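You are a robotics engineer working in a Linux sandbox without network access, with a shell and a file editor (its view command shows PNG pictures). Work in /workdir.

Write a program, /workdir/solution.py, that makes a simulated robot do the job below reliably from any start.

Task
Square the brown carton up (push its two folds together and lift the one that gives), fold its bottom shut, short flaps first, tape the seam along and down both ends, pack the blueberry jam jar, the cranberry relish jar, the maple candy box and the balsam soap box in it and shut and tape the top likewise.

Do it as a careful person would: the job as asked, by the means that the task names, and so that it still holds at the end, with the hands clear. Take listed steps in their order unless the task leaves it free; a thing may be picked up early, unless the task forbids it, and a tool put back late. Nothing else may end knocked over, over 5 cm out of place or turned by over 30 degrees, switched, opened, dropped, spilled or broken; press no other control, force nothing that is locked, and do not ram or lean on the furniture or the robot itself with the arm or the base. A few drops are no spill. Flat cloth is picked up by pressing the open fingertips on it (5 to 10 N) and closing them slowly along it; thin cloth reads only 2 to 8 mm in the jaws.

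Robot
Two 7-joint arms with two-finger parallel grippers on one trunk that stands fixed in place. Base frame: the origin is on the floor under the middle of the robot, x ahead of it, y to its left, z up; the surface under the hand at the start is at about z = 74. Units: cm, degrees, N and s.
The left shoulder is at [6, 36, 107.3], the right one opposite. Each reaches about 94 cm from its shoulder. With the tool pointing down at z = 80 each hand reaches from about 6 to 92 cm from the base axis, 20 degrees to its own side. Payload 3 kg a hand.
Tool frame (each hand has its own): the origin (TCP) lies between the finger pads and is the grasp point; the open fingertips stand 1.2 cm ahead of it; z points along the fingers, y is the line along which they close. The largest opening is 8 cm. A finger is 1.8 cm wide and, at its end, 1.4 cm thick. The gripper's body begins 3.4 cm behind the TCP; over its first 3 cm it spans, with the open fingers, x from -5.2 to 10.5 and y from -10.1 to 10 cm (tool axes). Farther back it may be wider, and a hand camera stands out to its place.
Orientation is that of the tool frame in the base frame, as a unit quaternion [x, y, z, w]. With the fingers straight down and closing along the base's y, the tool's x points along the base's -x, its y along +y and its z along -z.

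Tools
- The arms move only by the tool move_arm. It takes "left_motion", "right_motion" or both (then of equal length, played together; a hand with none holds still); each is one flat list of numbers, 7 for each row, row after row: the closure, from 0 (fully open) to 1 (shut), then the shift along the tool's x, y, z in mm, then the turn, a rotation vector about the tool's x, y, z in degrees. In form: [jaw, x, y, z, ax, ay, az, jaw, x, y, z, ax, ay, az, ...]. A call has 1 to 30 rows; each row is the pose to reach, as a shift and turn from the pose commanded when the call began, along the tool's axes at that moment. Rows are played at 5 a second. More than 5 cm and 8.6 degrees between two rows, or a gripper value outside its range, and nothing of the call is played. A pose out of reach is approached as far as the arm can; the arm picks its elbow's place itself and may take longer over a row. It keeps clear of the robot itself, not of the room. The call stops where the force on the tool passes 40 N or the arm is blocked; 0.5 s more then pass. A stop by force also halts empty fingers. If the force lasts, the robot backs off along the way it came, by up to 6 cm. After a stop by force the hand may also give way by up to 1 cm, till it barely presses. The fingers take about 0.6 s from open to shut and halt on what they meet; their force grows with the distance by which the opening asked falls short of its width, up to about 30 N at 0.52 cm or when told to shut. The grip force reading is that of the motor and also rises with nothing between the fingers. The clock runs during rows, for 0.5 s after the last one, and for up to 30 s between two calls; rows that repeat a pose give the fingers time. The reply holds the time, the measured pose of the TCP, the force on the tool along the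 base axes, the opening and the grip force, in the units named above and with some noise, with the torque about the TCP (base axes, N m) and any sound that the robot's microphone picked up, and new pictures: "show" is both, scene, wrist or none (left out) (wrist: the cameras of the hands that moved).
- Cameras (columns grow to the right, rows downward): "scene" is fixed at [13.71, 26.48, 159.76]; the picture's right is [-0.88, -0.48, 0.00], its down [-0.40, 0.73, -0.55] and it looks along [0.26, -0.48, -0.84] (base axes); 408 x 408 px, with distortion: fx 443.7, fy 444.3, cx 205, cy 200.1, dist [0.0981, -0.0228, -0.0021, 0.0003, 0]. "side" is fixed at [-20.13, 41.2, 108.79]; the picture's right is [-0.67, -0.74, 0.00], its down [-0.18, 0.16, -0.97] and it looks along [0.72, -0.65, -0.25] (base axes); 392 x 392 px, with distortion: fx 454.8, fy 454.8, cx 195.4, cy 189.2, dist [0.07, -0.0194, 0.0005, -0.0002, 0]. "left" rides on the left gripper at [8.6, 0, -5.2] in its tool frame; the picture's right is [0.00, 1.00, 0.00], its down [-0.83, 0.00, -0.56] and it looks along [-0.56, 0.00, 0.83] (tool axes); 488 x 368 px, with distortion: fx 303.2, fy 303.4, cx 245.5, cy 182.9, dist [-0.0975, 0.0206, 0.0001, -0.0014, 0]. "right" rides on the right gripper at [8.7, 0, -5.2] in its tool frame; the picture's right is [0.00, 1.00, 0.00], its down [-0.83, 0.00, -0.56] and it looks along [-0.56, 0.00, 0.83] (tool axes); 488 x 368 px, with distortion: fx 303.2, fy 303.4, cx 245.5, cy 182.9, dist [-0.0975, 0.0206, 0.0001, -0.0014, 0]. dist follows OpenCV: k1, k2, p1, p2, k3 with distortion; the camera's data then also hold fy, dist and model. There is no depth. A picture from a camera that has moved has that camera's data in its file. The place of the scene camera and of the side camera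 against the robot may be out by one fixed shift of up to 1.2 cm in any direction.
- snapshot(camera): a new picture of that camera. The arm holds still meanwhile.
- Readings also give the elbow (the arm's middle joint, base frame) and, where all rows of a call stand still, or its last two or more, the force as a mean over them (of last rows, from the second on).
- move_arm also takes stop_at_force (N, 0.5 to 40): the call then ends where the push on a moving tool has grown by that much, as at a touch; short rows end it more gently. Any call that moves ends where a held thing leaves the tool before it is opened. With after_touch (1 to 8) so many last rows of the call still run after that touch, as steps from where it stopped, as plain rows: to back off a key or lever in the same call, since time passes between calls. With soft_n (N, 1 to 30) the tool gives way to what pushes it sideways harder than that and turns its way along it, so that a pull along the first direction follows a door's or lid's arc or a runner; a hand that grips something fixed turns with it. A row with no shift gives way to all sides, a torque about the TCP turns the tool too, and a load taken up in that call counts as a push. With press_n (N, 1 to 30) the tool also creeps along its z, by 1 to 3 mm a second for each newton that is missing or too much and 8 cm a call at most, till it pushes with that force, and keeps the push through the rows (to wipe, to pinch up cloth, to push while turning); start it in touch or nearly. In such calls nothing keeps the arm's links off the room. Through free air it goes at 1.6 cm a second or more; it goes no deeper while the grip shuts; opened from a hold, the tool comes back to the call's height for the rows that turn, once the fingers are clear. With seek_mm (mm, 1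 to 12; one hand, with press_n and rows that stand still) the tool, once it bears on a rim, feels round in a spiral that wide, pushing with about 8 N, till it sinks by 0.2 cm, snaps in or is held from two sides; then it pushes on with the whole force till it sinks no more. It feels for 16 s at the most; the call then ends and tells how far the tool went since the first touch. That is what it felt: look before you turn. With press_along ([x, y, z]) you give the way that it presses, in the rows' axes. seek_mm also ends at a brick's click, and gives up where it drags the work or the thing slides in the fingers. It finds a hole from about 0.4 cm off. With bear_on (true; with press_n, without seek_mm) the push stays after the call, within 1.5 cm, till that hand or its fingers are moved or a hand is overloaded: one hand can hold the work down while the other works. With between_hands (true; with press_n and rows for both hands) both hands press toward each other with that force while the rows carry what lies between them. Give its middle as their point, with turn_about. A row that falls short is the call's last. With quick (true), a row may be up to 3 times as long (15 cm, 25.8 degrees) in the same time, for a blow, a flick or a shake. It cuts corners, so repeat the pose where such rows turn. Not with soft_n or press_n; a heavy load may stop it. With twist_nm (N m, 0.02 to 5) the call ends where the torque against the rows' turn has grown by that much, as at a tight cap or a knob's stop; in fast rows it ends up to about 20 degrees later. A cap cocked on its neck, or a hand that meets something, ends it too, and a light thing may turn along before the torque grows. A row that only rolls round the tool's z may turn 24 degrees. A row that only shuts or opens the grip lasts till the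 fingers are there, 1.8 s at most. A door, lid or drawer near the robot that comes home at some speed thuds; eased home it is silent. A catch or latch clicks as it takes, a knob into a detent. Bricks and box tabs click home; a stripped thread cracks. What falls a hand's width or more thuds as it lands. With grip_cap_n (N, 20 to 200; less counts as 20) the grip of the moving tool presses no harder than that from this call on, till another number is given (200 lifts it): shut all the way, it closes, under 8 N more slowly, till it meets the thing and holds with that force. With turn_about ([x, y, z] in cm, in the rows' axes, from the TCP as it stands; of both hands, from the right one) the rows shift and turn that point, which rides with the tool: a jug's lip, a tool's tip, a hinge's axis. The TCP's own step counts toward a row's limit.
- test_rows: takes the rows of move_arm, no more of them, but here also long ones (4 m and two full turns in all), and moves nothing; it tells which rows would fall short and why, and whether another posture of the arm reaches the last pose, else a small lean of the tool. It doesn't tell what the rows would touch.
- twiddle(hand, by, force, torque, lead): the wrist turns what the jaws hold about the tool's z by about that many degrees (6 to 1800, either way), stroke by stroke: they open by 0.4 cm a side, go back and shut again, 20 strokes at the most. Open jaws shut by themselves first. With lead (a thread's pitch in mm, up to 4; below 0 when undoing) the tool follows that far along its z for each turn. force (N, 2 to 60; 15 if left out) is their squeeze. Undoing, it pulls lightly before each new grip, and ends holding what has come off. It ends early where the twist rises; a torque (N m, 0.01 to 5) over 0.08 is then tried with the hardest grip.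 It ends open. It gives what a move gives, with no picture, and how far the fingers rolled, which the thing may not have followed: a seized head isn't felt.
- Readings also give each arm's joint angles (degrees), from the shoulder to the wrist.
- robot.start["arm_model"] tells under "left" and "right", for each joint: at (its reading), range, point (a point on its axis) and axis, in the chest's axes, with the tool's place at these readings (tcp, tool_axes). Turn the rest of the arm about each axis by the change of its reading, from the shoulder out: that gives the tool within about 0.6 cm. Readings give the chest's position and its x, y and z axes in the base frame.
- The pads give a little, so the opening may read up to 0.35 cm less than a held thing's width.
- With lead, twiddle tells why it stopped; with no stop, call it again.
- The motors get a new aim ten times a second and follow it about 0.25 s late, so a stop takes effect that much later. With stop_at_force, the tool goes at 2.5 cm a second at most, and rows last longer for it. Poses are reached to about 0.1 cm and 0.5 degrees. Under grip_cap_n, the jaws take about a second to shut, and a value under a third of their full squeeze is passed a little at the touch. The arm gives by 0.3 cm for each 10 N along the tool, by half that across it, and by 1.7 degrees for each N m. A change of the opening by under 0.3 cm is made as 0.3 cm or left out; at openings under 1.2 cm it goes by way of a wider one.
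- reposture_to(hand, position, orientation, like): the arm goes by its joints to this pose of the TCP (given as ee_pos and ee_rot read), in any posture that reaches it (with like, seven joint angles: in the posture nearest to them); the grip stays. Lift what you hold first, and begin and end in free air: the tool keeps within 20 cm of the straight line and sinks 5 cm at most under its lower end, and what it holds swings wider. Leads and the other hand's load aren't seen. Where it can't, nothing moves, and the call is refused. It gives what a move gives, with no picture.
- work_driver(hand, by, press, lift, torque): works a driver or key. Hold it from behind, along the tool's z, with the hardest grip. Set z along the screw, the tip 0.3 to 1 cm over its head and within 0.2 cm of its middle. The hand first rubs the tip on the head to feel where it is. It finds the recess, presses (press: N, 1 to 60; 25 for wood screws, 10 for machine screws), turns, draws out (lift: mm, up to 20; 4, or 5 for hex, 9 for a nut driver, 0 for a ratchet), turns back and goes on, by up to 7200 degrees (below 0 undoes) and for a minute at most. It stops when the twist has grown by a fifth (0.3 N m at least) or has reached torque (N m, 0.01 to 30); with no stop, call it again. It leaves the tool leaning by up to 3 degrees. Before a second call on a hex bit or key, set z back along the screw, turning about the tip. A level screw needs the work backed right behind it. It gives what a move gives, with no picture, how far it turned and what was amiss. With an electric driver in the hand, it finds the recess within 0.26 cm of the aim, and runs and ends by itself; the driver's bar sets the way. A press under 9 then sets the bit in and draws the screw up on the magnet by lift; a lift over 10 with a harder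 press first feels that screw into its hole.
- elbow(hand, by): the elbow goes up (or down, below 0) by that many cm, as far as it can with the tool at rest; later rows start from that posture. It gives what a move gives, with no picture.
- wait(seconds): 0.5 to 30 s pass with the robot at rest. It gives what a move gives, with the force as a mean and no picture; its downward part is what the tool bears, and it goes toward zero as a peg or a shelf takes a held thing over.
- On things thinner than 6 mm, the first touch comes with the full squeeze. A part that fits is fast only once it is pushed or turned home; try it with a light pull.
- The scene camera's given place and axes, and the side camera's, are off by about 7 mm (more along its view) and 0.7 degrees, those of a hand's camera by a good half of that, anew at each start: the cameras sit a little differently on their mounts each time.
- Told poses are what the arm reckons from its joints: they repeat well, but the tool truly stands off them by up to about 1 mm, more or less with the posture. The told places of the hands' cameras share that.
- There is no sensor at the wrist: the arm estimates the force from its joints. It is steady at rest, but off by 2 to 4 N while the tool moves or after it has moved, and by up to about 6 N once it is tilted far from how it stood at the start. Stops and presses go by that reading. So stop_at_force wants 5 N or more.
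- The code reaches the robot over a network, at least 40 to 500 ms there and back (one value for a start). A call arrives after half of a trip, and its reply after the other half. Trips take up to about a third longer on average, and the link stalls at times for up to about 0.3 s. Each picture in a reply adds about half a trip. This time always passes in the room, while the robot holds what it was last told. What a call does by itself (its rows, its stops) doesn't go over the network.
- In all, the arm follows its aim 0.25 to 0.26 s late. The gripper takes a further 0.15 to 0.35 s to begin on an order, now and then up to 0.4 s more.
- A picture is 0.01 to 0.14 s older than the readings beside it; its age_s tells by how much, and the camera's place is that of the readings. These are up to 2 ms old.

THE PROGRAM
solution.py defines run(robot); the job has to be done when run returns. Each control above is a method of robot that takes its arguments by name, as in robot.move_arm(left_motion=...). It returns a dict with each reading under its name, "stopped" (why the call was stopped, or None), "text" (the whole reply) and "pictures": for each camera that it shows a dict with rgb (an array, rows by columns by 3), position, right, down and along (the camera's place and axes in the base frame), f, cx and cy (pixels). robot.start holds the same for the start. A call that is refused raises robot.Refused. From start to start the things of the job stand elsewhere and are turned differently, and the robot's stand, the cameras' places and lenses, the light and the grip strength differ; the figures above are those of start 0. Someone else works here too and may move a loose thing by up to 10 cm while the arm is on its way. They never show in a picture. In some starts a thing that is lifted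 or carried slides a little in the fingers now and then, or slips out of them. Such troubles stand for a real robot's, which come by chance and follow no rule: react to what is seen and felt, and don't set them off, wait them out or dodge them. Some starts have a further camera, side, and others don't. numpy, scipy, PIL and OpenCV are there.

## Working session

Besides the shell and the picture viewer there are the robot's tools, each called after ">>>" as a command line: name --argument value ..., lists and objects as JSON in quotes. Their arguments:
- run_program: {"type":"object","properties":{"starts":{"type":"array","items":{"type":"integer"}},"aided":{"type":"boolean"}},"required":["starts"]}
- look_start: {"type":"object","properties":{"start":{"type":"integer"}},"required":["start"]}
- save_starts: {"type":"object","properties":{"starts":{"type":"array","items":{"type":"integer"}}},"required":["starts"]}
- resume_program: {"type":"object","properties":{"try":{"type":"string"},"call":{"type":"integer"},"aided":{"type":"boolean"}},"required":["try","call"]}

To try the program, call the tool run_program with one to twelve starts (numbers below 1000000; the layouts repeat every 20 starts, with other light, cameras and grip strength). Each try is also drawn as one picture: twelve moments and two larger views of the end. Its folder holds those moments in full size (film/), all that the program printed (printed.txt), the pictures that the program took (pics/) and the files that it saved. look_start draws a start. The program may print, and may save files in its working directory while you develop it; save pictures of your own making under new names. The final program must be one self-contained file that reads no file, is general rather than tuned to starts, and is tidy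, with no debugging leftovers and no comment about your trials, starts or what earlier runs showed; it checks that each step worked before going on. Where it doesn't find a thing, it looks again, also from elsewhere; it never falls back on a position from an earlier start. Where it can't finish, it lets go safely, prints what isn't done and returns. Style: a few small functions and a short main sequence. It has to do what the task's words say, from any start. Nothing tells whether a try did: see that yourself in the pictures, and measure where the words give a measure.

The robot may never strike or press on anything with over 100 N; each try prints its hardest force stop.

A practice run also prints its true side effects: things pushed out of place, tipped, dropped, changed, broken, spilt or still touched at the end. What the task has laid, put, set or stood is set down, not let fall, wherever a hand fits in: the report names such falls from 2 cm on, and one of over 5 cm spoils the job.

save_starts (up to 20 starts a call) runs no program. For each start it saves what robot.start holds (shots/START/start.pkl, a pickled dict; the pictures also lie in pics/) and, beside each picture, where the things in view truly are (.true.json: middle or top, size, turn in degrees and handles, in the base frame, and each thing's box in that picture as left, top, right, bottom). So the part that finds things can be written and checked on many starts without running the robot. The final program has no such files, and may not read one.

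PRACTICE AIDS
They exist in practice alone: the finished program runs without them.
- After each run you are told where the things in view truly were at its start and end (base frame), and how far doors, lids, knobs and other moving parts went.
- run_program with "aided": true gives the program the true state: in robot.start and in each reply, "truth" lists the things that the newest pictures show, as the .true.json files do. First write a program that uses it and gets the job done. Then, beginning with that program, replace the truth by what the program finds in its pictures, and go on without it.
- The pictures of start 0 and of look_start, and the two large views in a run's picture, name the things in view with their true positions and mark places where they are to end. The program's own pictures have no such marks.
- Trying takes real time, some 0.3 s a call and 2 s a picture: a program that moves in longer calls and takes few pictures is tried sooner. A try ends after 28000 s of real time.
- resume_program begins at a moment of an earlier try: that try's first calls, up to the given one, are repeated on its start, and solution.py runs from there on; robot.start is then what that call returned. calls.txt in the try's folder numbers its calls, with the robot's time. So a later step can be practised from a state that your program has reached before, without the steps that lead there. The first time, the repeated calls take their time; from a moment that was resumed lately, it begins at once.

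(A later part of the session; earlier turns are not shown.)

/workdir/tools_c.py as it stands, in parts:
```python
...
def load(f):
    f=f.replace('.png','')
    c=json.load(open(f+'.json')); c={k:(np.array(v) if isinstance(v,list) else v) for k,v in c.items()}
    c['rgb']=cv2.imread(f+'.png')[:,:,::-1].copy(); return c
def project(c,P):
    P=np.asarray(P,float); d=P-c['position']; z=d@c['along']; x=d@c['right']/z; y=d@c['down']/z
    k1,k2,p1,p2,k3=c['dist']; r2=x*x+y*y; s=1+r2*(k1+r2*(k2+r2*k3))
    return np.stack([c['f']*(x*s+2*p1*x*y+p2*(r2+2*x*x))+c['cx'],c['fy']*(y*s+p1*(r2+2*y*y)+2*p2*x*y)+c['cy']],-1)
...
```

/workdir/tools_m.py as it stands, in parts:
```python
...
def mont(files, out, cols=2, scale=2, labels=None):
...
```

```bash
cd /workdir; for f in e19.py e20.py e21.py e22.py e23.py e25.py tools_c.py tools_l.py tools_m.py zoom.py last.sh pr.sh; do echo "#### $f"; cat $f; done
```

```text
#### e19.py
def rollpose(b,h,a,beta,z,gap=0):
    n=-SG[h]*b.u; w=rot(b.u,-a)@-Z
    R=frame_zx(n*cs(beta)+w*sn(beta),w*cs(beta)-n*sn(beta)); e=-0.9*np.sign(beta)
    return (b.c+Z*z-n*(11.35+gap)+w*e-R@V(e,0,1.2),R,0.2)
def run(robot):
    g=Rig(robot); b=Box((43.5,-26.1),-112,92.65); g.tr('',('side',))
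    like={'left':[-10,56,56,111,46,30,-126],'right':[54,45,-80,158,94,109,-168]}
    def play(W,tag,cams=('side',),**kw):
        r=g.move(**{h:[rollpose(b,h,*w) for w in W] for h in H},**kw); g.say(tag); assert not r['stopped'] and not g.extra(r)
        if cams: g.tr('  ',cams); t=g.truth.get('brown carton'); print('   ',t and t['centre'])
    for h in H:
        p,R,j=rollpose(b,h,0,25,100,7); g.repose(h,p,R,like[h]); g.say()
    play([(0,25,100,7),(0,25,85.7,3)],'pre',step=2)
    play([(0,25,85.7,0.5),(0,25,85.7,-0.4),(0,25,85.7,-0.4)],'clamp',step=0.5)
    play([(0,25,87,-0.4),(0,12,89,-0.4),(0,0,91,-0.4)],'lift',step=1,turn=4)
    for a in(30,90,150): play([(x,0,91,-0.4) for x in range(a-30,a+31,10) if x<=180 and x>a-30 and x<=a+30],f'roll{a+30}',turn=6)
    play([(180,-9,88,-0.4),(180,-18,84,-0.4),(180,-18,82,-0.4)],'low',step=1,turn=4)
    play([(180,-18,81.0,-0.4)],'down',step=0.5)
    play([(180,-18,81.0,0.6),(180,-18,82,3)],'free',step=0.6)
    play([(180,-18,100,7)],'up',('side','scene'),step=2)
#### e20.py
def rollpose(b,h,a,beta,z,gap=0):
    n=-SG[h]*b.u; w=rot(b.u,-a)@-Z
    R=frame_zx(n*cs(beta)+w*sn(beta),w*cs(beta)-n*sn(beta)); e=-0.9*np.sign(beta)
    return (b.c+Z*z-n*(11.35+gap)+w*e-R@V(e,0,1.2),R,0.2)
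def run(robot):
    g=Rig(robot); g.joints=False; b=Box((43.5,-26.1),-112,92.65); g.tr('',('side',))
    like={'left':[-10,56,56,111,46,30,-126],'right':[54,45,-80,158,94,109,-168]}
    def play(W,tag,cams=('side',),**kw):
        r=g.move(**{h:[rollpose(b,h,*w) for w in W] for h in H},**kw); assert not r['stopped'] and not g.extra(r)
        g.truth={}; g.snap('side'); t=g.truth.get('brown carton'); print(tag,W[-1],r['time'],'F',g.F('left')@b.u,g.F('right')@b.u,t and (t['centre'],t['yaw'],t['tilt'],round(t['centre'][2]-W[-1][2],1)))
    for h in H:
        p,R,j=rollpose(b,h,0,25,100,7); g.repose(h,p,R,like[h])
    play([(0,25,100,7),(0,0,86.3,3)],'pre',step=2); g.joints=True; g.say()
    G=-0.6
    play([(0,0,86.3,0.5),(0,0,86.3,G),(0,0,86.3,G)],'clamp',step=0.5)
    play([(0,0,91,G)],'lift',step=1,turn=4)
    play([(x,0,91,G) for x in range(10,181,10)],'roll',turn=6)
    play([(180,0,91,G)]*15,'wait')
    for be in(4,8,12,18):
        play([(180,-be,91,G)],'tilt',turn=4)
        play([(180,-be,91,G)]*10,'wait')
    play([(180,-18,82,G)],'down',step=1)
    play([(180,-18,80.3,G)],'down',step=0.5)
    play([(180,-18,80.3,0.6),(180,-18,82,3)],'free',step=0.6)
    play([(180,-18,100,7)],'up',step=2)
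#### e21.py
def flap_pose(b,kind,h,al,side,gap=0,lean=None):
    """side +1: fingers on the outer face, -1: on the inner face"""
    if kind=='long':
        n=-SG[h]*b.t; L=lean or {'left':28,'right':40}[h]; P=b.at(SG[h]*2,SG[h]*7.5,0); R=frame(-Z*cs(L)+n*sn(L),-b.u)
    else:
        n=-SG[h]*b.u; L=lean or 40; P=b.at(SG[h]*11,0,-0.35); R=frame_zx(-Z*cs(L)+n*sn(L),n)
    d=Z*cs(al)+n*sn(al); e=side*(Z*sn(al)-n*cs(al)); back=-R[:,2]
    r=6.5 if back@e<0 else 6.5-1.5*min(1,back@e*2)
    k=0.9*abs(R[:,0]@e)
    if back@e<0: k=(0.9-(7.6-r)*(back@e))/(back@d)
    return (P+r*d+(k+gap+0.35*(side>0))*e-1.2*R[:,2],R,0.1)
def run(robot):
    g=Rig(robot); b=Box((43.9,-26.2),-113,85.45); g.tr('',('side','scene'))
    def play(kind,W,tag,**kw):
        r=g.move(**{h:[flap_pose(b,kind,h,*w) for w in W] for h in H},**kw); g.say(tag); assert not r['stopped'] and not g.extra(r)
        g.tr('  ',('side','scene'))
    for kind in('long',):
        P={h:flap_pose(b,kind,h,0,-1,1.2) for h in H}
        chk(g,g.move(**{h:[(b.at(SG[h]*13,SG[h]*7,12),*P[h][1:]),(b.at(SG[h]*2,SG[h]*7,11),),(P[h][0]+Z*3.5,*P[h][1:]),P[h]] for h in H}),'pre')
        play(kind,[(-a,-1) for a in range(0,91,10)],'90',step=1)
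        play(kind,[(-a,-1) for a in range(100,131,10)],'130',step=1)
        play(kind,[(-a,-1) for a in (140,150,158,158)],'158',step=1)
        play(kind,[(-a,-1) for a in range(150,69,-10)],'back',step=1.5)
        chk(g,g.move(**{h:[(g.cmd[h][0]+Z*10,)] for h in H}))
    g.tr('  ',('side','scene'))
#### e22.py
def flap_pose(b,kind,h,al,side,gap=0,lean=None):
    """side +1: fingers on the outer face, -1: on the inner face"""
    if kind=='long':
        n=-SG[h]*b.t; L=lean or {'left':28,'right':40}[h]; P=b.at(SG[h]*2,SG[h]*7.5,0); R=frame(-Z*cs(L)+n*sn(L),-b.u)
    else:
        n=-SG[h]*b.u; L=lean or 40; P=b.at(SG[h]*11,0,-0.35); R=frame_zx(-Z*cs(L)+n*sn(L),n)
    d=Z*cs(al)+n*sn(al); e=side*(Z*sn(al)-n*cs(al)); back=-R[:,2]
    r=6.5 if back@e<0 else 6.5-1.5*min(1,back@e*2)
    k=0.9*abs(R[:,0]@e)
    if back@e<0: k=(0.9-(7.6-r)*(back@e))/(back@d)
    return (P+r*d+(k+gap+0.35*(side>0))*e-1.2*R[:,2],R,0.1)

def tool(f,pitch):
    return frame_zx(-Z*cs(pitch)+f*sn(pitch),f*cs(pitch)+Z*sn(pitch))
def run(robot):
    g=Rig(robot); b=Box((43.9,-26.2),-113.5,85.45); g.tr('',('side','scene'))
    def play(kind,W,tag,**kw):
        r=g.move(**{h:[flap_pose(b,kind,h,*w) for w in W] for h in H},**kw); g.say(tag); assert not r['stopped'] and not g.extra(r)
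        g.tr('  ',('side',))
    kind='long'; P={h:flap_pose(b,kind,h,0,-1,1.2) for h in H}
    g.repose('right',b.at(15,12,17),P['right'][1],[13,13,-5,122,20,82,21])
    chk(g,g.move(**{h:[(b.at(SG[h]*13,SG[h]*9,13),*P[h][1:]),(b.at(SG[h]*2,SG[h]*7,11),),(P[h][0]+Z*3.5,*P[h][1:]),P[h]] for h in H}),'pre')
    play(kind,[(-a,-1) for a in range(0,91,10)],'90',step=1)
    play(kind,[(-a,-1) for a in (100,110,120,130,140,150,160,160)],'160',step=1)
    play(kind,[(-a,-1) for a in range(150,69,-10)],'back',step=1.5)
    chk(g,g.move(left=[(g.cmd['left'][0]+Z*6,),(V(48,-5,100),DOWN)],right=[(g.cmd['right'][0]+Z*8,),(V(48,-52,104),DOWN)]))
    g.tr('  ',('side','scene'))
    pack(g,b)
def pack(g,b):
    h='left'
    def carry(p,R,j0,path,p1,R1,j1):
        chk(g,g.move(left=[(V(*p[:2],94),R,j0),(p-R[:,2]*6,),(p,)],step=2.5),'at')
        g.grip(h,1,7,grip_cap_n=20); g.say('held')
        chk(g,g.move(left=[(p+Z*2,),(V(*p[:2],96),)]+path+[(V(*p1[:2],96),R1),(p1+Z*2,)],step=2.5),'over'); g.tr('',('side',))
        r=g.move(left=[(p1,)],step=0.4,stop_at_force=6); g.say('down'); g.tr('',('side',)); print([(n,t['centre'],t.get('tilt')) for n,t in g.truth.items() if 'carton' not in n])
        g.grip(h,j1,5)
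        chk(g,g.move(left=[(g.cmd[h][0]+Z*3,),(V(*p1[:2],96),)],step=2),'out'); g.tr('',('scene',))
    for c,sg in(((63.4,6.1),-1),((64.2,14.7),1)):
        carry(V(*c,79.8),tool(-X,18),0,[] if sg<0 else [(V(52,-8,96),tool(hd(80),18))],b.at(0,sg*3.3,0)*V(1,1,0)+Z*80.05,tool(sg*b.t,18),0.15)
    g.move(left=[(V(52,-8,96),tool(hd(80),18))])
    for c,yaw,L,sg in(((42,3.3),-137+360,9,1),((44.9,17.2),-153+360,7.5,-1)):
        f=hd(yaw); R1=rot(b.t,-sg*15)@tool(-b.t,0); print(R1[:,2]@b.u)
        carry(V(*c,76.9)-f*(L/2-0.7),tool(f,35),0.05,[],b.at(sg*5.7,2.3,-3.15),R1,0.28)
    g.tr('end',('side','scene'))
#### e23.py
def flap_pose(b,kind,h,al,side,gap=0,lean=None):
    """side +1: fingers on the outer face, -1: on the inner face"""
    if kind=='long':
        n=-SG[h]*b.t; L=lean or {'left':28,'right':40}[h]; P=b.at({'left':3,'right':-4}[h],SG[h]*7.5,0); R=frame(-Z*cs(L)+n*sn(L),-b.u); w=0.9; jaw=0; x=R[:,0]
    else:
        n=-SG[h]*b.u; L=lean or 40; P=b.at(SG[h]*11,0,-0.35); R=rot(b.u,-SIDE[h]*0.6)@frame(-Z*cs(L)+n*sn(L),-b.u); w=1.4; jaw=1; x=R[:,1]
    d=Z*cs(al)+n*sn(al); e=side*(Z*sn(al)-n*cs(al)); back=-R[:,2]
    r=6.5 if back@e<0 else 6.5-2*min(1,back@e*1.5)
    k=w*abs(x@e)
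    if back@e<0: k=(w-(7.6-r)*(back@e))/(back@d)
    return (P+r*d+(k+gap+0.35*(side>0))*e-1.2*R[:,2],R,jaw)
def run(robot):
    g=Rig(robot); b=Box((43.9,-26.0),-114,85.45)
    def play(kind,W,tag,**kw):
        r=g.move(**{h:[flap_pose(b,kind,h,*w) for w in W] for h in H},**kw); g.say(tag); g.tr('  ',('side',)); assert not r['stopped'] and not g.extra(r)
    kind='short'; P={h:flap_pose(b,kind,h,-90,1,0.5) for h in H}
    chk(g,g.move(**{h:[(b.at(SG[h]*25,0,10),*P[h][1:]),(P[h][0]+SG[h]*b.u*4,),P[h]] for h in H}),'pre'); g.tr('',('side','scene'))
    play(kind,[(a,1) for a in range(-90,1,10)],'0',step=1)
    play(kind,[(a,1) for a in range(10,41,10)],'40',step=1)
    play(kind,[(a,1) for a in range(30,-21,-10)],'back',step=1.5)
    chk(g,g.move(**{h:[(g.cmd[h][0]+Z*6,)] for h in H}))
    fold_short(g,b); g.tr('short',('side','scene'))
    kind='long'; P={h:flap_pose(b,kind,h,-90,1,0.5) for h in H}
    chk(g,g.move(**{h:[(b.at(SG[h]*12,SG[h]*14,10),*P[h][1:]),(P[h][0]+SG[h]*b.t*3.5+Z*8,),(P[h][0]+SG[h]*b.t*3.5,),P[h]] for h in H}),'pre'); g.tr('',('side','scene'))
    play(kind,[(a,1) for a in range(-90,-39,10)],'-40',step=1)
    play(kind,[(a,1) for a in range(-30,31,10)],'30',step=1)
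    play(kind,[(a,1) for a in (40,50,60,70,80,88,96,96)],'96',step=0.8)
    p=g.cmd['left'][0]
    chk(g,g.move(left=[(p+Z*3,),hold_pose(b,2.5,-25,50,6,-1),hold_pose(b,-1.0,-25,50,6,-0.3)],step=1,turn=6),'hold')
    p=g.cmd['right'][0]
    chk(g,g.move(right=[(p+Z*3+b.t,),(p+Z*8+b.t*8,)],step=2)); g.tr('',('side','scene'))
#### e25.py
def run(robot):
    g=Rig(robot); log=[]
    like={'left':[10,10,10,100,0,100,20],'right':[-10,10,-10,100,0,100,-20]}
    def shot(h,tag,eye,target=None,up=None,swing=False):
        eye=np.array(eye,float); p,R=g.look_from(h,eye,eye-Z if target is None else target,up)
        try:
            if swing: g.repose(h,p,R,like[h])
            else: g.go(h,p,R,0,step=4.5)
        except robot.Refused as e: print(tag,'refused',e); return
        c=g.snap(h); log.append((h,tag,{k:v for k,v in c.items()},g.pos(h),g.R(h)))
    shot('right','survey',(44,-44,120),swing=True); shot('left','survey',(44,10,120),swing=True)
    t=g.truth['brown carton']; m=V(*t['centre'])+7.5*hd(t['yaw'])
    shot('right','A',m+Z*42); shot('right','B',m+V(0,22,32),m,Y)
    t=g.truth['red tape gun']; shot('right','gun',V(*t['centre'][:2],106)+V(2,0,0))
    g.go('right',V(46,-60,110),step=4.5)
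    shot('left','B',m+V(0,22,32),m,Y); shot('left','A',m+Z*42)
    for n in('blueberry jam jar','maple candy box','balsam soap box','cranberry relish jar'):
        if n in g.truth: shot('left',n,V(*g.truth[n]['centre'][:2],101))
    import pickle; pickle.dump((log,g.truth),open('views.pkl','wb'))
#### tools_c.py
import cv2, json, numpy as np
from tools_m import mont
def load(f):
    f=f.replace('.png','')
    c=json.load(open(f+'.json')); c={k:(np.array(v) if isinstance(v,list) else v) for k,v in c.items()}
    c['rgb']=cv2.imread(f+'.png')[:,:,::-1].copy(); return c
def project(c,P):
    P=np.asarray(P,float); d=P-c['position']; z=d@c['along']; x=d@c['right']/z; y=d@c['down']/z
    k1,k2,p1,p2,k3=c['dist']; r2=x*x+y*y; s=1+r2*(k1+r2*(k2+r2*k3))
    return np.stack([c['f']*(x*s+2*p1*x*y+p2*(r2+2*x*x))+c['cx'],c['fy']*(y*s+p1*(r2+2*y*y)+2*p2*x*y)+c['cy']],-1)
def ray(c,uv):
    K=np.array([[c['f'],0,c['cx']],[0,c['fy'],c['cy']],[0,0,1]])
    n=cv2.undistortPoints(np.asarray(uv,float).reshape(-1,1,2),K,np.array(c['dist'],float)).reshape(-1,2)
    return n[:,:1]*c['right']+n[:,1:]*c['down']+c['along']
def onz(c,uv,z):
    d=ray(c,uv); return c['position']+d*((z-c['position'][2])/d[:,2:])
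def rect(c,o,ex,ey,xr,yr,ppc=30,grid=1):
    xs=np.arange(xr[0],xr[1],1/ppc); ys=np.arange(yr[1],yr[0],-1/ppc)
    P=np.array(o)+xs[None,:,None]*np.array(ex)+ys[:,None,None]*np.array(ey)
    uv=project(c,P).astype(np.float32)
    im=cv2.remap(c['rgb'][:,:,::-1],uv[...,0],uv[...,1],cv2.INTER_CUBIC).copy()
    if grid:
        ov=im.copy()
        for x in np.arange(np.ceil(xr[0]),xr[1],grid):
            u=int((x-xr[0])*ppc); cv2.line(ov,(u,0),(u,im.shape[0]),(255,255,255),1); cv2.putText(im,f'{x:g}',(u+1,10),0,0.35,(0,255,255),1)
        for y in np.arange(np.ceil(yr[0]),yr[1],grid):
            v=int((yr[1]-y)*ppc); cv2.line(ov,(0,v),(im.shape[1],v),(255,255,255),1); cv2.putText(im,f'{y:g}',(0,v-1),0,0.35,(0,255,255),1)
        im=cv2.addWeighted(im,0.75,ov,0.25,0)
    return im
#### tools_l.py
import json,glob,numpy as np,cv2
def layout(k):
    T={}
    for f in glob.glob(f'/workdir/shots/{k}/pics/*.true.json'):
        for t in json.load(open(f))['things']: T[t['name']]=t
    return T
if __name__=='__main__':
    S=3.0; ims=[]
    for k in range(20):
        T=layout(k); im=np.full((250,400,3),255,np.uint8)
        P=lambda x,y:(int((50-y)*S),int((95-x)*S))
        for x in range(20,100,10): cv2.line(im,P(x,50),P(x,-90),(225,225,225)); cv2.putText(im,str(x),P(x,50),0,0.3,(0,0,0))
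        for y in range(-80,50,10): cv2.line(im,P(10,y),P(95,y),(225,225,225) if y else (150,150,150))
        def box(c,yaw,x0,x1,y0,y1,col):
            a=np.radians(yaw); u=np.array([np.cos(a),np.sin(a)]); v=np.array([-u[1],u[0]])
            cv2.polylines(im,[np.array([P(*(np.array(c[:2])+u*x+v*y)) for x,y in((x0,y0),(x1,y0),(x1,y1),(x0,y1))])],True,col,1)
        row=[]
        for n,t in T.items():
            if n=='brown carton': box(t['centre'],t['yaw'],-11,26,-13,13,(0,100,180)); box(t['centre'],t['yaw'],-11,11,-5.5,5.5,(0,100,180))
            elif 'carton' in n and 'centre' in t and 'size' in t: box(t['centre'],t['yaw'],-t['size'][0]/2,t['size'][0]/2,-t['size'][1]/2,t['size'][1]/2,(90,90,90))
            elif 'carton' in n: continue
            elif 'gun' in n: box(t['centre'],t['yaw'],-15.3,15.3,-6.2,6.2,(0,0,255))
            elif 'centre' in t: box(t['centre'],t['yaw'],-t['size'][0]/2,t['size'][0]/2,-t['size'][1]/2,t['size'][1]/2,(0,150,0))
        print(k,{n.split()[-2][:4]+n.split()[-1][:1]:(t['centre'][:2],t['yaw']) for n,t in T.items() if 'size' in t and 'centre' in t})
        cv2.putText(im,str(k),(370,20),0,0.6,(0,0,0),2); cv2.rectangle(im,(0,0),(399,249),(0,0,0)); ims.append(im)
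    from tools_m import mont
    mont(ims,'tmp/a.png',4,1)
#### tools_m.py
import cv2, numpy as np, sys
def mont(files, out, cols=2, scale=2, labels=None):
    ims=[cv2.imread(f) if isinstance(f,str) else f for f in files]
    ims=[cv2.resize(i,None,fx=scale,fy=scale,interpolation=cv2.INTER_CUBIC if scale>=1 else cv2.INTER_AREA) for i in ims]
    h=max(i.shape[0] for i in ims); w=max(i.shape[1] for i in ims)
    rows=(len(ims)+cols-1)//cols
    M=np.zeros((rows*h,cols*w,3),np.uint8)
    for k,i in enumerate(ims):
        r,c=divmod(k,cols); M[r*h:r*h+i.shape[0],c*w:c*w+i.shape[1]]=i
        if labels: cv2.putText(M,str(labels[k]),(c*w+4,r*h+16),0,0.55,(0,255,255),2)
    cv2.imwrite(out,M)
if __name__=='__main__':
    out=sys.argv[1]; cols=int(sys.argv[2]); sc=float(sys.argv[3]); f=sys.argv[4:]
    mont(f,out,cols,sc,[x.split('/')[-1][:-4] for x in f])
#### zoom.py
# zoom.py cam n x y z half cols scale : crops of newest run round a 3D point
from tools_c import *
import glob,sys
cam=sys.argv[1]; n=int(sys.argv[2]); P=np.array(list(map(float,sys.argv[3:6]))); h=int(sys.argv[6])
d=sorted(glob.glob('/workdir/runs/*'))[-1]
ims=[];lab=[]
for f in sorted(glob.glob(d+f'/pics/*_{cam}.png'))[-n:]:
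    c=load(f); p=project(c,P).astype(int); ims.append(cv2.imread(f)[max(p[1]-h,0):p[1]+h,max(p[0]-h,0):p[0]+h]); lab.append(f.split('/')[-1][:3])
mont(ims,'/workdir/tmp/a.png',int(sys.argv[7]),float(sys.argv[8]),lab)
#### last.sh
#!/bin/bash
# last.sh [camera] [cols] [scale]: montage of the newest run's pictures
d=$(ls -d /workdir/runs/* | tail -1); echo $d
python3 /workdir/tools_m.py /workdir/tmp/a.png ${2:-4} ${3:-1} $(ls $d/pics/*${1:-side}.png | grep -v /000_ | tail -${4:-16})
#### pr.sh
#!/bin/bash
d=$(ls -d /workdir/runs/* | tail -1)
sed 's/bato=[-0-9]* //;s/rito=[-0-9]* //;s/leto=[-0-9]* //;s/riwa=[0-9]* //;s/bawa=[0-9]* //;s/) (\[.*//' $d/printed.txt | cut -c1-${2:-170} | head -${1:-40}
```

```bash
cd /workdir; ls runs/044_start20 runs/044_start20/pics; python3 -c "
import pickle,glob
for d in sorted(glob.glob('runs/044_*')):
    try: log,T=pickle.load(open(d+'/views.pkl','rb'))
    except Exception as e: print(d,e); continue
    print(d,[(h[0],t[:5],p.round().tolist()) for h,t,c,p,R in log][:4],len(log))
print(log[0][2].keys())
for k,v in T.items(): print(k,v)
"
```

```text
runs/044_start20:
calls.txt
film
film.png
pics
printed.txt
solution.py
views.pkl

runs/044_start20/pics:
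000_left.json
000_left.png
000_right.json
000_right.png
000_scene.json
000_scene.png
000_side.json
000_side.png
002_right.json
002_right.png
004_left.json
004_left.png
007_right.json
007_right.png
009_right.json
009_right.png
012_right.json
012_right.png
015_left.json
015_left.png
018_left.json
018_left.png
021_left.json
021_left.png
023_left.json
023_left.png
025_left.json
025_left.png
027_left.json
027_left.png
runs/044_start15 [('r', 'surve', [48.0, -44.0, 111.0]), ('l', 'surve', [48.0, 10.0, 111.0]), ('r', 'A', [55.0, -22.0, 107.0]), ('r', 'B', [51.0, -9.0, 101.0])] 11
runs/044_start20 [('r', 'surve', [48.0, -44.0, 111.0]), ('l', 'surve', [48.0, 10.0, 111.0]), ('r', 'A', [47.0, -27.0, 107.0]), ('r', 'B', [43.0, -13.0, 101.0])] 11
runs/044_start23 [('r', 'surve', [48.0, -44.0, 111.0]), ('l', 'surve', [48.0, 10.0, 111.0]), ('r', 'A', [41.0, -27.0, 107.0]), ('r', 'B', [37.0, -13.0, 101.0])] 11
runs/044_start24 [('r', 'surve', [48.0, -44.0, 111.0]), ('l', 'surve', [48.0, 10.0, 111.0]), ('r', 'A', [43.0, -19.0, 107.0]), ('r', 'B', [39.0, -5.0, 101.0])] 11
runs/044_start26 [('r', 'surve', [48.0, -44.0, 111.0]), ('l', 'surve', [48.0, 10.0, 111.0]), ('r', 'A', [64.0, -28.0, 107.0]), ('r', 'B', [59.0, -14.0, 101.0])] 11
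runs/044_start28 [('r', 'surve', [48.0, -44.0, 111.0]), ('l', 'surve', [48.0, 10.0, 111.0]), ('r', 'A', [48.0, -22.0, 107.0]), ('r', 'B', [43.0, -9.0, 101.0])] 11
runs/044_start29 [('r', 'surve', [48.0, -44.0, 111.0]), ('l', 'surve', [48.0, 10.0, 111.0]), ('r', 'A', [50.0, -12.0, 107.0]), ('r', 'B', [48.0, -3.0, 103.0])] 11
runs/044_start31 [('r', 'surve', [48.0, -44.0, 111.0]), ('l', 'surve', [48.0, 10.0, 111.0]), ('r', 'A', [52.0, -11.0, 107.0]), ('r', 'B', [50.0, -3.0, 103.0])] 11
runs/044_start33 [('r', 'surve', [48.0, -44.0, 111.0]), ('l', 'surve', [48.0, 10.0, 111.0]), ('r', 'A', [50.0, -36.0, 107.0]), ('r', 'B', [45.0, -23.0, 101.0])] 11
runs/044_start39 [('r', 'surve', [48.0, -44.0, 111.0]), ('l', 'surve', [48.0, 10.0, 111.0]), ('r', 'A', [58.0, -33.0, 107.0]), ('r', 'B', [53.0, -20.0, 101.0])] 11
dict_keys(['position', 'right', 'down', 'along', 'f', 'cx', 'cy', 'fy', 'dist', 'model', 'age_s', 'rgb'])
brown carton {'name': 'brown carton', 'centre': [54.5, -25.4, 74.2], 'size': [22.0, 11.1, 0.4], 'yaw': -100.0, 'tilt': 0, 'foot_top_z': [74.0, 74.3]}
blueberry jam jar {'name': 'blueberry jam jar', 'centre': [60.2, -6.7, 76.8], 'size': [5.2, 5.2, 5.6], 'yaw': 143.0, 'tilt': 0, 'foot_top_z': [74.0, 79.6]}
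brown carton inside {'name': 'brown carton inside', 'top': [49.6, -24.6, 81.8], 'size': [20.8, 13.8], 'yaw': -100.0}
cranberry relish jar {'name': 'cranberry relish jar', 'centre': [58.0, 5.2, 76.8], 'size': [5.2, 5.2, 5.6], 'yaw': 168.0, 'tilt': 0, 'foot_top_z': [74.0, 79.6]}
maple candy box {'name': 'maple candy box', 'centre': [42.6, -2.1, 75.5], 'size': [9.0, 5.0, 3.0], 'yaw': 170.0, 'tilt': 0, 'foot_top_z': [74.0, 77.0]}
balsam soap box {'name': 'balsam soap box', 'centre': [43.2, 7.8, 75.5], 'size': [7.5, 4.8, 3.0], 'yaw': -155.0, 'tilt': 0, 'foot_top_z': [74.0, 77.0]}
brown carton back wall {'name': 'brown carton back wall', 'centre': [51.9, -40.2, 75.1], 'moves': 'turns', 'axis': [-0.98, 0.17, 0.0], 'pivot': [50.0, -51.0, 74.9], 'now': 178.0, 'shut_open': [90.0, 0.0]}
brown carton back bottom flap {'name': 'brown carton back bottom flap', 'centre': [42.7, -38.6, 75.1], 'handles': [[39.1, -41.6, 75.1]], 'moves': 'turns', 'axis': [-0.17, -0.98, 0.0], 'pivot': [46.4, -39.2, 75.1], 'now': 0.0, 'shut_open': [90.0, 0.0]}
brown carton right wall {'name': 'brown carton right wall', 'centre': [51.3, -43.7, 74.4], 'moves': 'turns', 'axis': [-0.98, 0.17, 0.0], 'pivot': [52.6, -36.3, 74.3], 'now': 2.0, 'shut_open': [90.0, 0.0]}
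brown carton right bottom flap {'name': 'brown carton right bottom flap', 'centre': [42.4, -42.1, 74.4], 'handles': [[39.9, -39.2, 74.4]], 'moves': 'turns', 'axis': [0.17, 0.98, -0.03], 'pivot': [46.2, -42.8, 74.4], 'now': -0.0, 'shut_open': [90.0, 0.0]}
brown carton back top flap {'name': 'brown carton back top flap', 'centre': [61.1, -41.8, 75.1], 'handles': [[64.1, -42.3, 75.1]], 'moves': 'turns', 'axis': [0.17, 0.98, 0.0], 'pivot': [57.4, -41.2, 75.1], 'now': 0.0, 'shut_open': [90.0, 0.0]}
brown carton right top flap {'name': 'brown carton right top flap', 'centre': [60.1, -45.2, 74.4], 'handles': [[63.1, -45.7, 74.4]], 'moves': 'turns', 'axis': [-0.17, -0.98, 0.03], 'pivot': [56.4, -44.6, 74.4], 'now': -0.0, 'shut_open': [90.0, 0.0]}
red tape gun {'name': 'red tape gun', 'centre': [52.5, -60.6, 76.9], 'size': [30.7, 12.5, 5.8], 'yaw': 2.0, 'tilt': 0, 'foot_top_z': [74.0, 79.8], 'handles': [[43.2, -62.6, 76.9]]}
brown carton front bottom flap {'name': 'brown carton front bottom flap', 'centre': [45.3, -23.8, 74.2], 'handles': [[43.0, -19.8, 74.2]], 'moves': 'turns', 'axis': [0.17, 0.98, 0.0], 'pivot': [49.0, -24.5, 74.2], 'now': 0.0, 'shut_open': [90.0, 0.0]}
brown carton left bottom flap {'name': 'brown carton left bottom flap', 'centre': [46.3, -20.4, 74.8], 'handles': [[42.9, -22.3, 74.9]], 'moves': 'turns', 'axis': [-0.17, -0.98, 0.03], 'pivot': [50.0, -21.1, 74.8], 'now': 0.0, 'shut_open': [90.0, 0.0]}
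brown carton left wall {'name': 'brown carton left wall', 'centre': [55.1, -22.0, 74.8], 'moves': 'turns', 'axis': [-0.98, 0.17, 0.0], 'pivot': [53.8, -29.4, 74.9], 'now': 2.0, 'shut_open': [90.0, 0.0]}
brown carton front top flap {'name': 'brown carton front top flap', 'centre': [63.7, -27.1, 74.2], 'handles': [[66.7, -27.6, 74.2]], 'moves': 'turns', 'axis': [-0.17, -0.98, 0.0], 'pivot': [60.0, -26.4, 74.2], 'now': 0.0, 'shut_open': [90.0, 0.0]}
brown carton left top flap {'name': 'brown carton left top flap', 'centre': [64.0, -23.5, 74.8], 'handles': [[66.9, -24.1, 74.8]], 'moves': 'turns', 'axis': [0.17, 0.98, -0.03], 'pivot': [60.2, -22.9, 74.8], 'now': 0.0, 'shut_open': [90.0, 0.0]}
carton leaflet {'name': 'carton leaflet', 'centre': [82.2, -23.0, 87.3], 'size': [42.0, 19.3, 26.5], 'yaw': -102.0, 'tilt': 0, 'foot_top_z': [74.0, 100.5]}
```

```bash
cd /workdir; python3 -c "
import pickle,glob,cv2
from tools_m import mont
ims=[];lab=[]
for d in sorted(glob.glob('runs/044_*'))[:10]:
    log,T=pickle.load(open(d+'/views.pkl','rb'))
    for h,t,c,p,R in log:
        if t=='survey': ims.append(c['rgb'][:,:,::-1].copy()); lab.append(d[-2:]+h[0])
ims=[ims[i^1] for i in range(len(ims))]; lab=[lab[i^1] for i in range(len(lab))]
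mont(ims,'tmp/a.png',4,0.8,lab)
"
```

```text
(no output)
```

View /workdir/tmp/a.png

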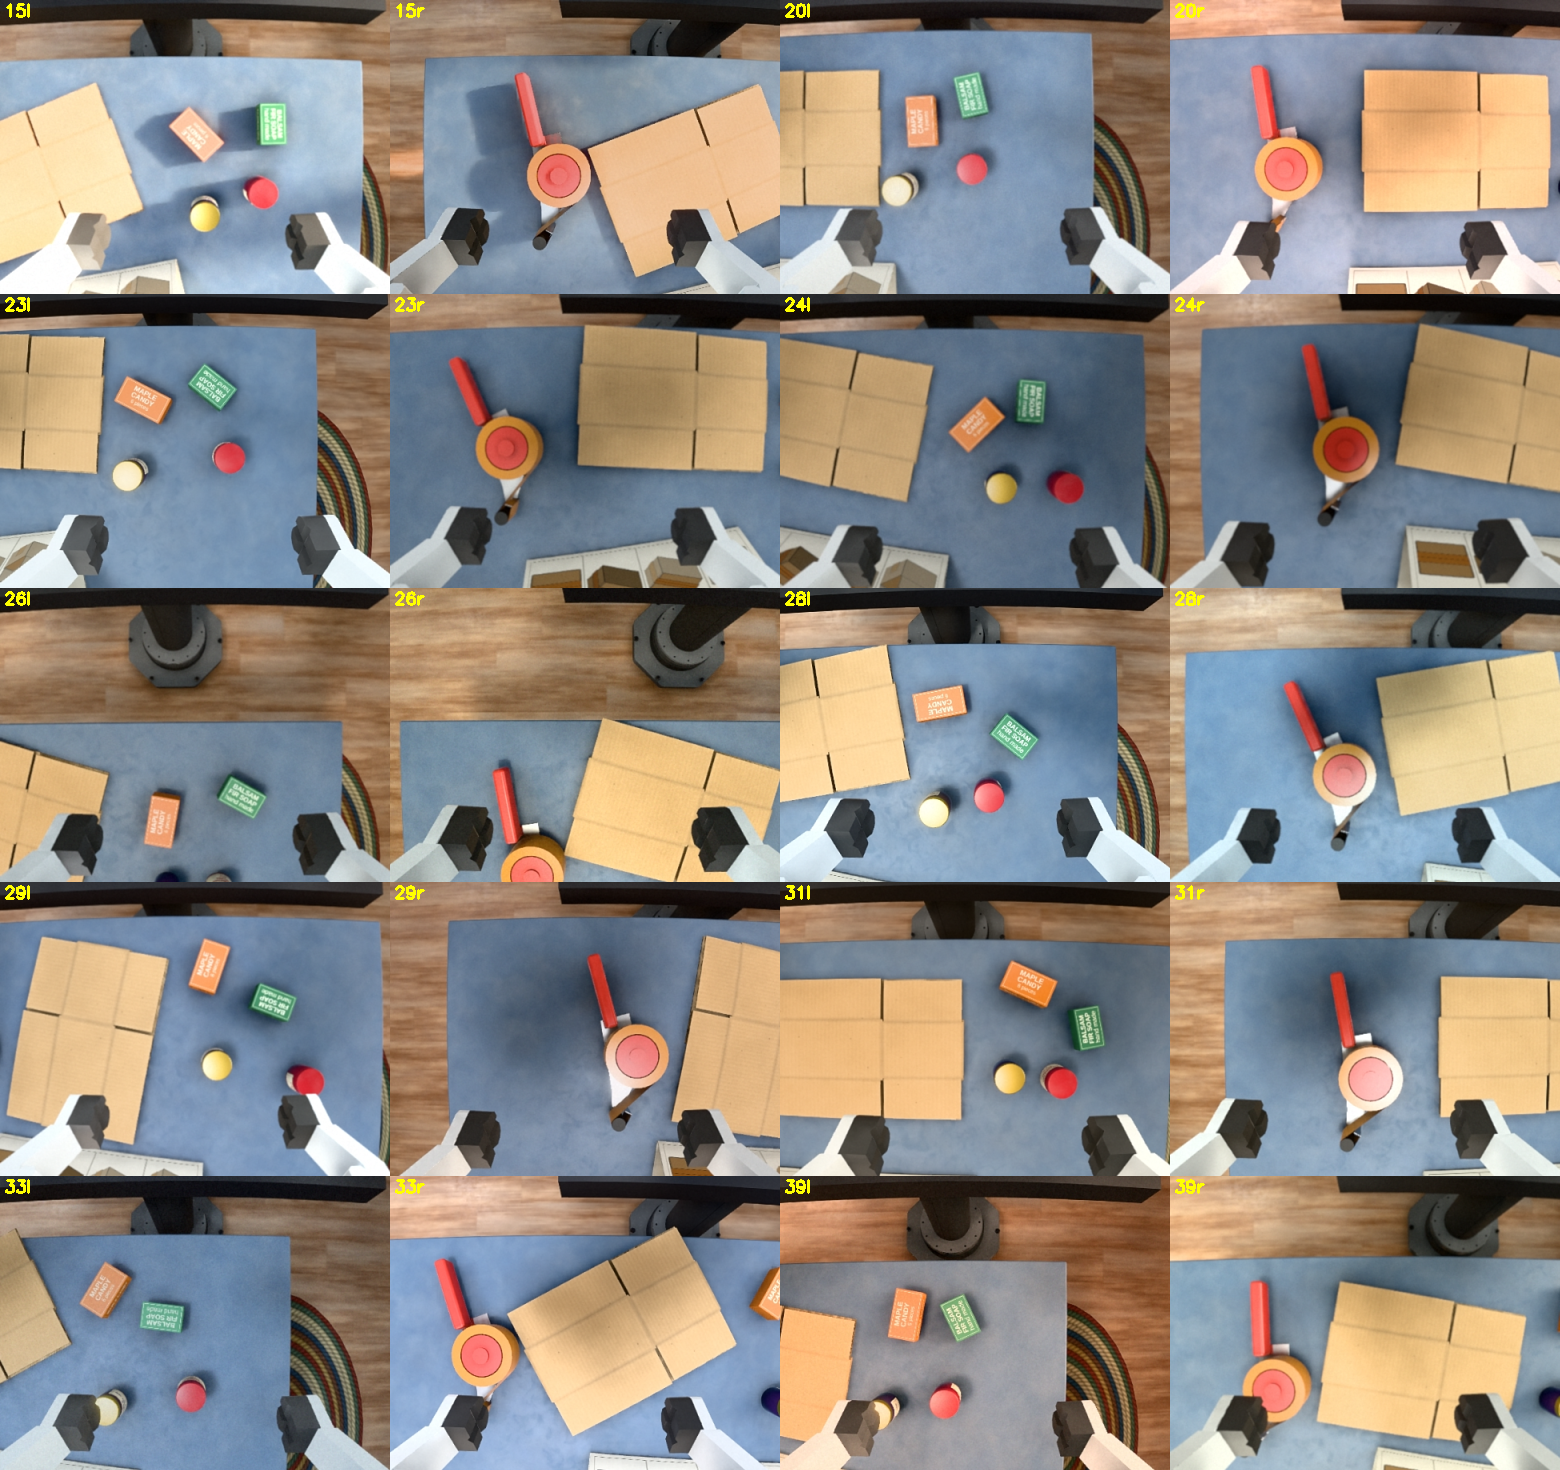

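```bash
cd /workdir
cat > cs.py <<'E'
import pickle,glob,cv2,numpy as np
from tools_c import *
import matplotlib; matplotlib.use('Agg'); import matplotlib.pyplot as plt
sn=lambda d:np.sin(np.radians(d)); cs=lambda d:np.cos(np.radians(d))
S={}
rg=np.random.default_rng(0)
for d in sorted(glob.glob('runs/044_*')):
    log,T=pickle.load(open(d+'/views.pkl','rb'))
    for h,tag,c,p,R in log:
        c={k:(np.array(v) if isinstance(v,list) else v) for k,v in c.items()}
        im=cv2.GaussianBlur(c['rgb'],(0,0),1)
        def add(n,t,x0,y0,a,b,z):
            u=np.array([cs(t['yaw']),sn(t['yaw']),0]); v=np.array([-u[1],u[0],0])
            P=np.array([*t['centre'][:2],z])+u*(x0+a*rg.uniform(-1,1,(40,1)))+v*(y0+b*rg.uniform(-1,1,(40,1)))
            uv=project(c,P).astype(int); ok=(uv[:,0]>5)&(uv[:,0]<480)&(uv[:,1]>5)&(uv[:,1]<255)&((P-c['position'])@c['along']>0.7*np.linalg.norm(P-c['position'],axis=1))
            if ok.any(): S.setdefault(n,[]).append(im[uv[ok,1],uv[ok,0]])
        for n,a,b,z in(('blueberry jam jar',1.3,1.3,79.6),('cranberry relish jar',1.3,1.3,79.6),('maple candy box',3.8,1.8,77),('balsam soap box',3,1.8,77)):
            if n in T: add(n,T[n],0,0,a,b,z)
        add('carton',T['brown carton'],7.5,0,17,12,75)
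        add('hub',T['red tape gun'],3.65,.9,2,2,79.8); add('handle',T['red tape gun'],-9,-1.8,5,.4,78.5); add('roll',T['red tape gun'],3.65,5.4,1,.2,79.4)
        add('table',T['red tape gun'],-9,4,3,1,74)
fig,ax=plt.subplots(1,2,figsize=(16,8))
for n,v in S.items():
    v=np.vstack(v); hsv=cv2.cvtColor(v[None].astype(np.float32)/255,cv2.COLOR_RGB2HSV)[0]; H=(hsv[:,0]+60)%360-60
    ax[0].scatter(H,hsv[:,1],s=3,label=n); ax[1].scatter(H,hsv[:,1],s=4,c=v/255)
    print(n,np.percentile(H,[1,10,50,90,99]).round(),np.percentile(hsv[:,1],[1,10,50,90,99]).round(2),np.percentile(hsv[:,2],[1,50,99]).round(2))
ax[0].legend(markerscale=5); plt.tight_layout(); plt.savefig('tmp/a.png',dpi=80)
E
python3 cs.py
```

```text
Traceback (most recent call last):
  File "/workdir/cs.py", line 3, in <module>
    import matplotlib; matplotlib.use('Agg'); import matplotlib.pyplot as plt
    ^^^^^^^^^^^^^^^^^
ModuleNotFoundError: No module named 'matplotlib'
```

View /workdir/tmp/a.png

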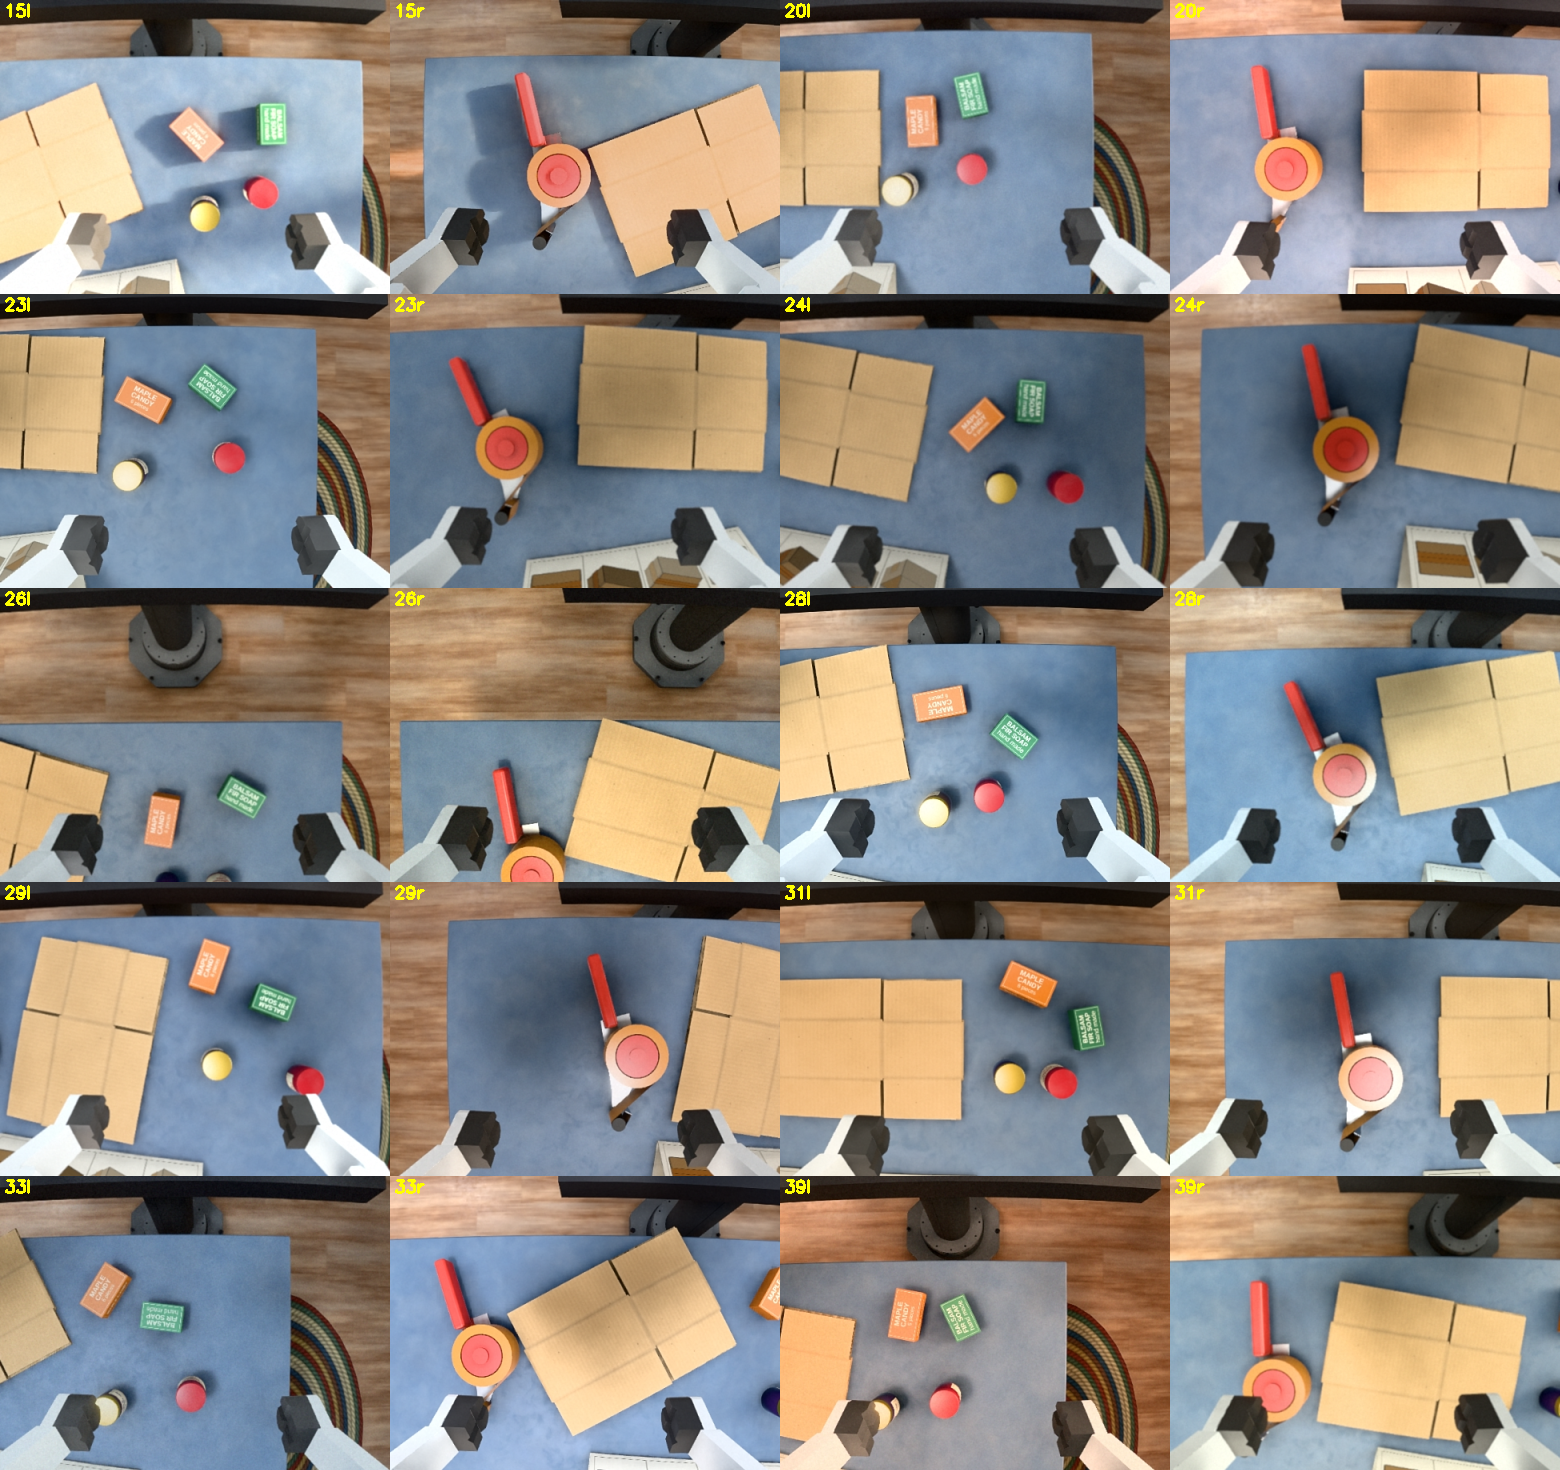

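```bash
cd /workdir; sed -i '/matplotlib/d;/^fig,ax/d;/ax\[0\]/d' cs.py; python3 cs.py; python3 -c "
import pickle,glob,cv2
from tools_m import mont
ims=[];lab=[]
for d in sorted(glob.glob('runs/044_*'))[:10]:
    log,T=pickle.load(open(d+'/views.pkl','rb'))
    for h,t,c,p,R in log:
        if t not in('survey','A','B'): 
            r=c['rgb'][:,:,::-1]
            ims.append(r[183-60:183+60,245-60:245+60].copy() if t!='gun' else cv2.resize(r[:,60:428],(120,120),interpolation=cv2.INTER_AREA)); lab.append(d[-2:])
mont(ims,'tmp/a.png',10,1.1,lab)
"
```

```text
carton [28. 30. 35. 37. 45.] [0.28 0.33 0.42 0.49 0.56] [0.49 0.89 1.  ]
hub [0. 2. 4. 7. 8.] [0.29 0.49 0.71 0.88 0.92] [0.53 0.89 1.  ]
handle [-1.  2.  4.  6.  7.] [0.49 0.55 0.7  0.8  0.83] [0.65 0.91 1.  ]
roll [23. 27. 33. 36. 48.] [0.06 0.44 0.68 0.86 0.89] [0.5  0.92 1.  ]
table [203. 207. 211. 217. 225.] [0.13 0.19 0.31 0.37 0.5 ] [0.27 0.57 0.81]
cranberry relish jar [-8. -5. -3.  0.  2.] [0.46 0.56 0.69 0.84 0.87] [0.52 0.84 1.  ]
maple candy box [18. 23. 26. 30. 39.] [0.16 0.3  0.53 0.75 0.91] [0.71 0.96 1.  ]
balsam soap box [ 67. 102. 139. 149. 156.] [0.09 0.15 0.28 0.46 0.6 ] [0.39 0.71 0.99]
blueberry jam jar [30. 39. 45. 51. 60.] [0.03 0.14 0.55 0.77 0.81] [0.48 0.94 1.  ]
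```

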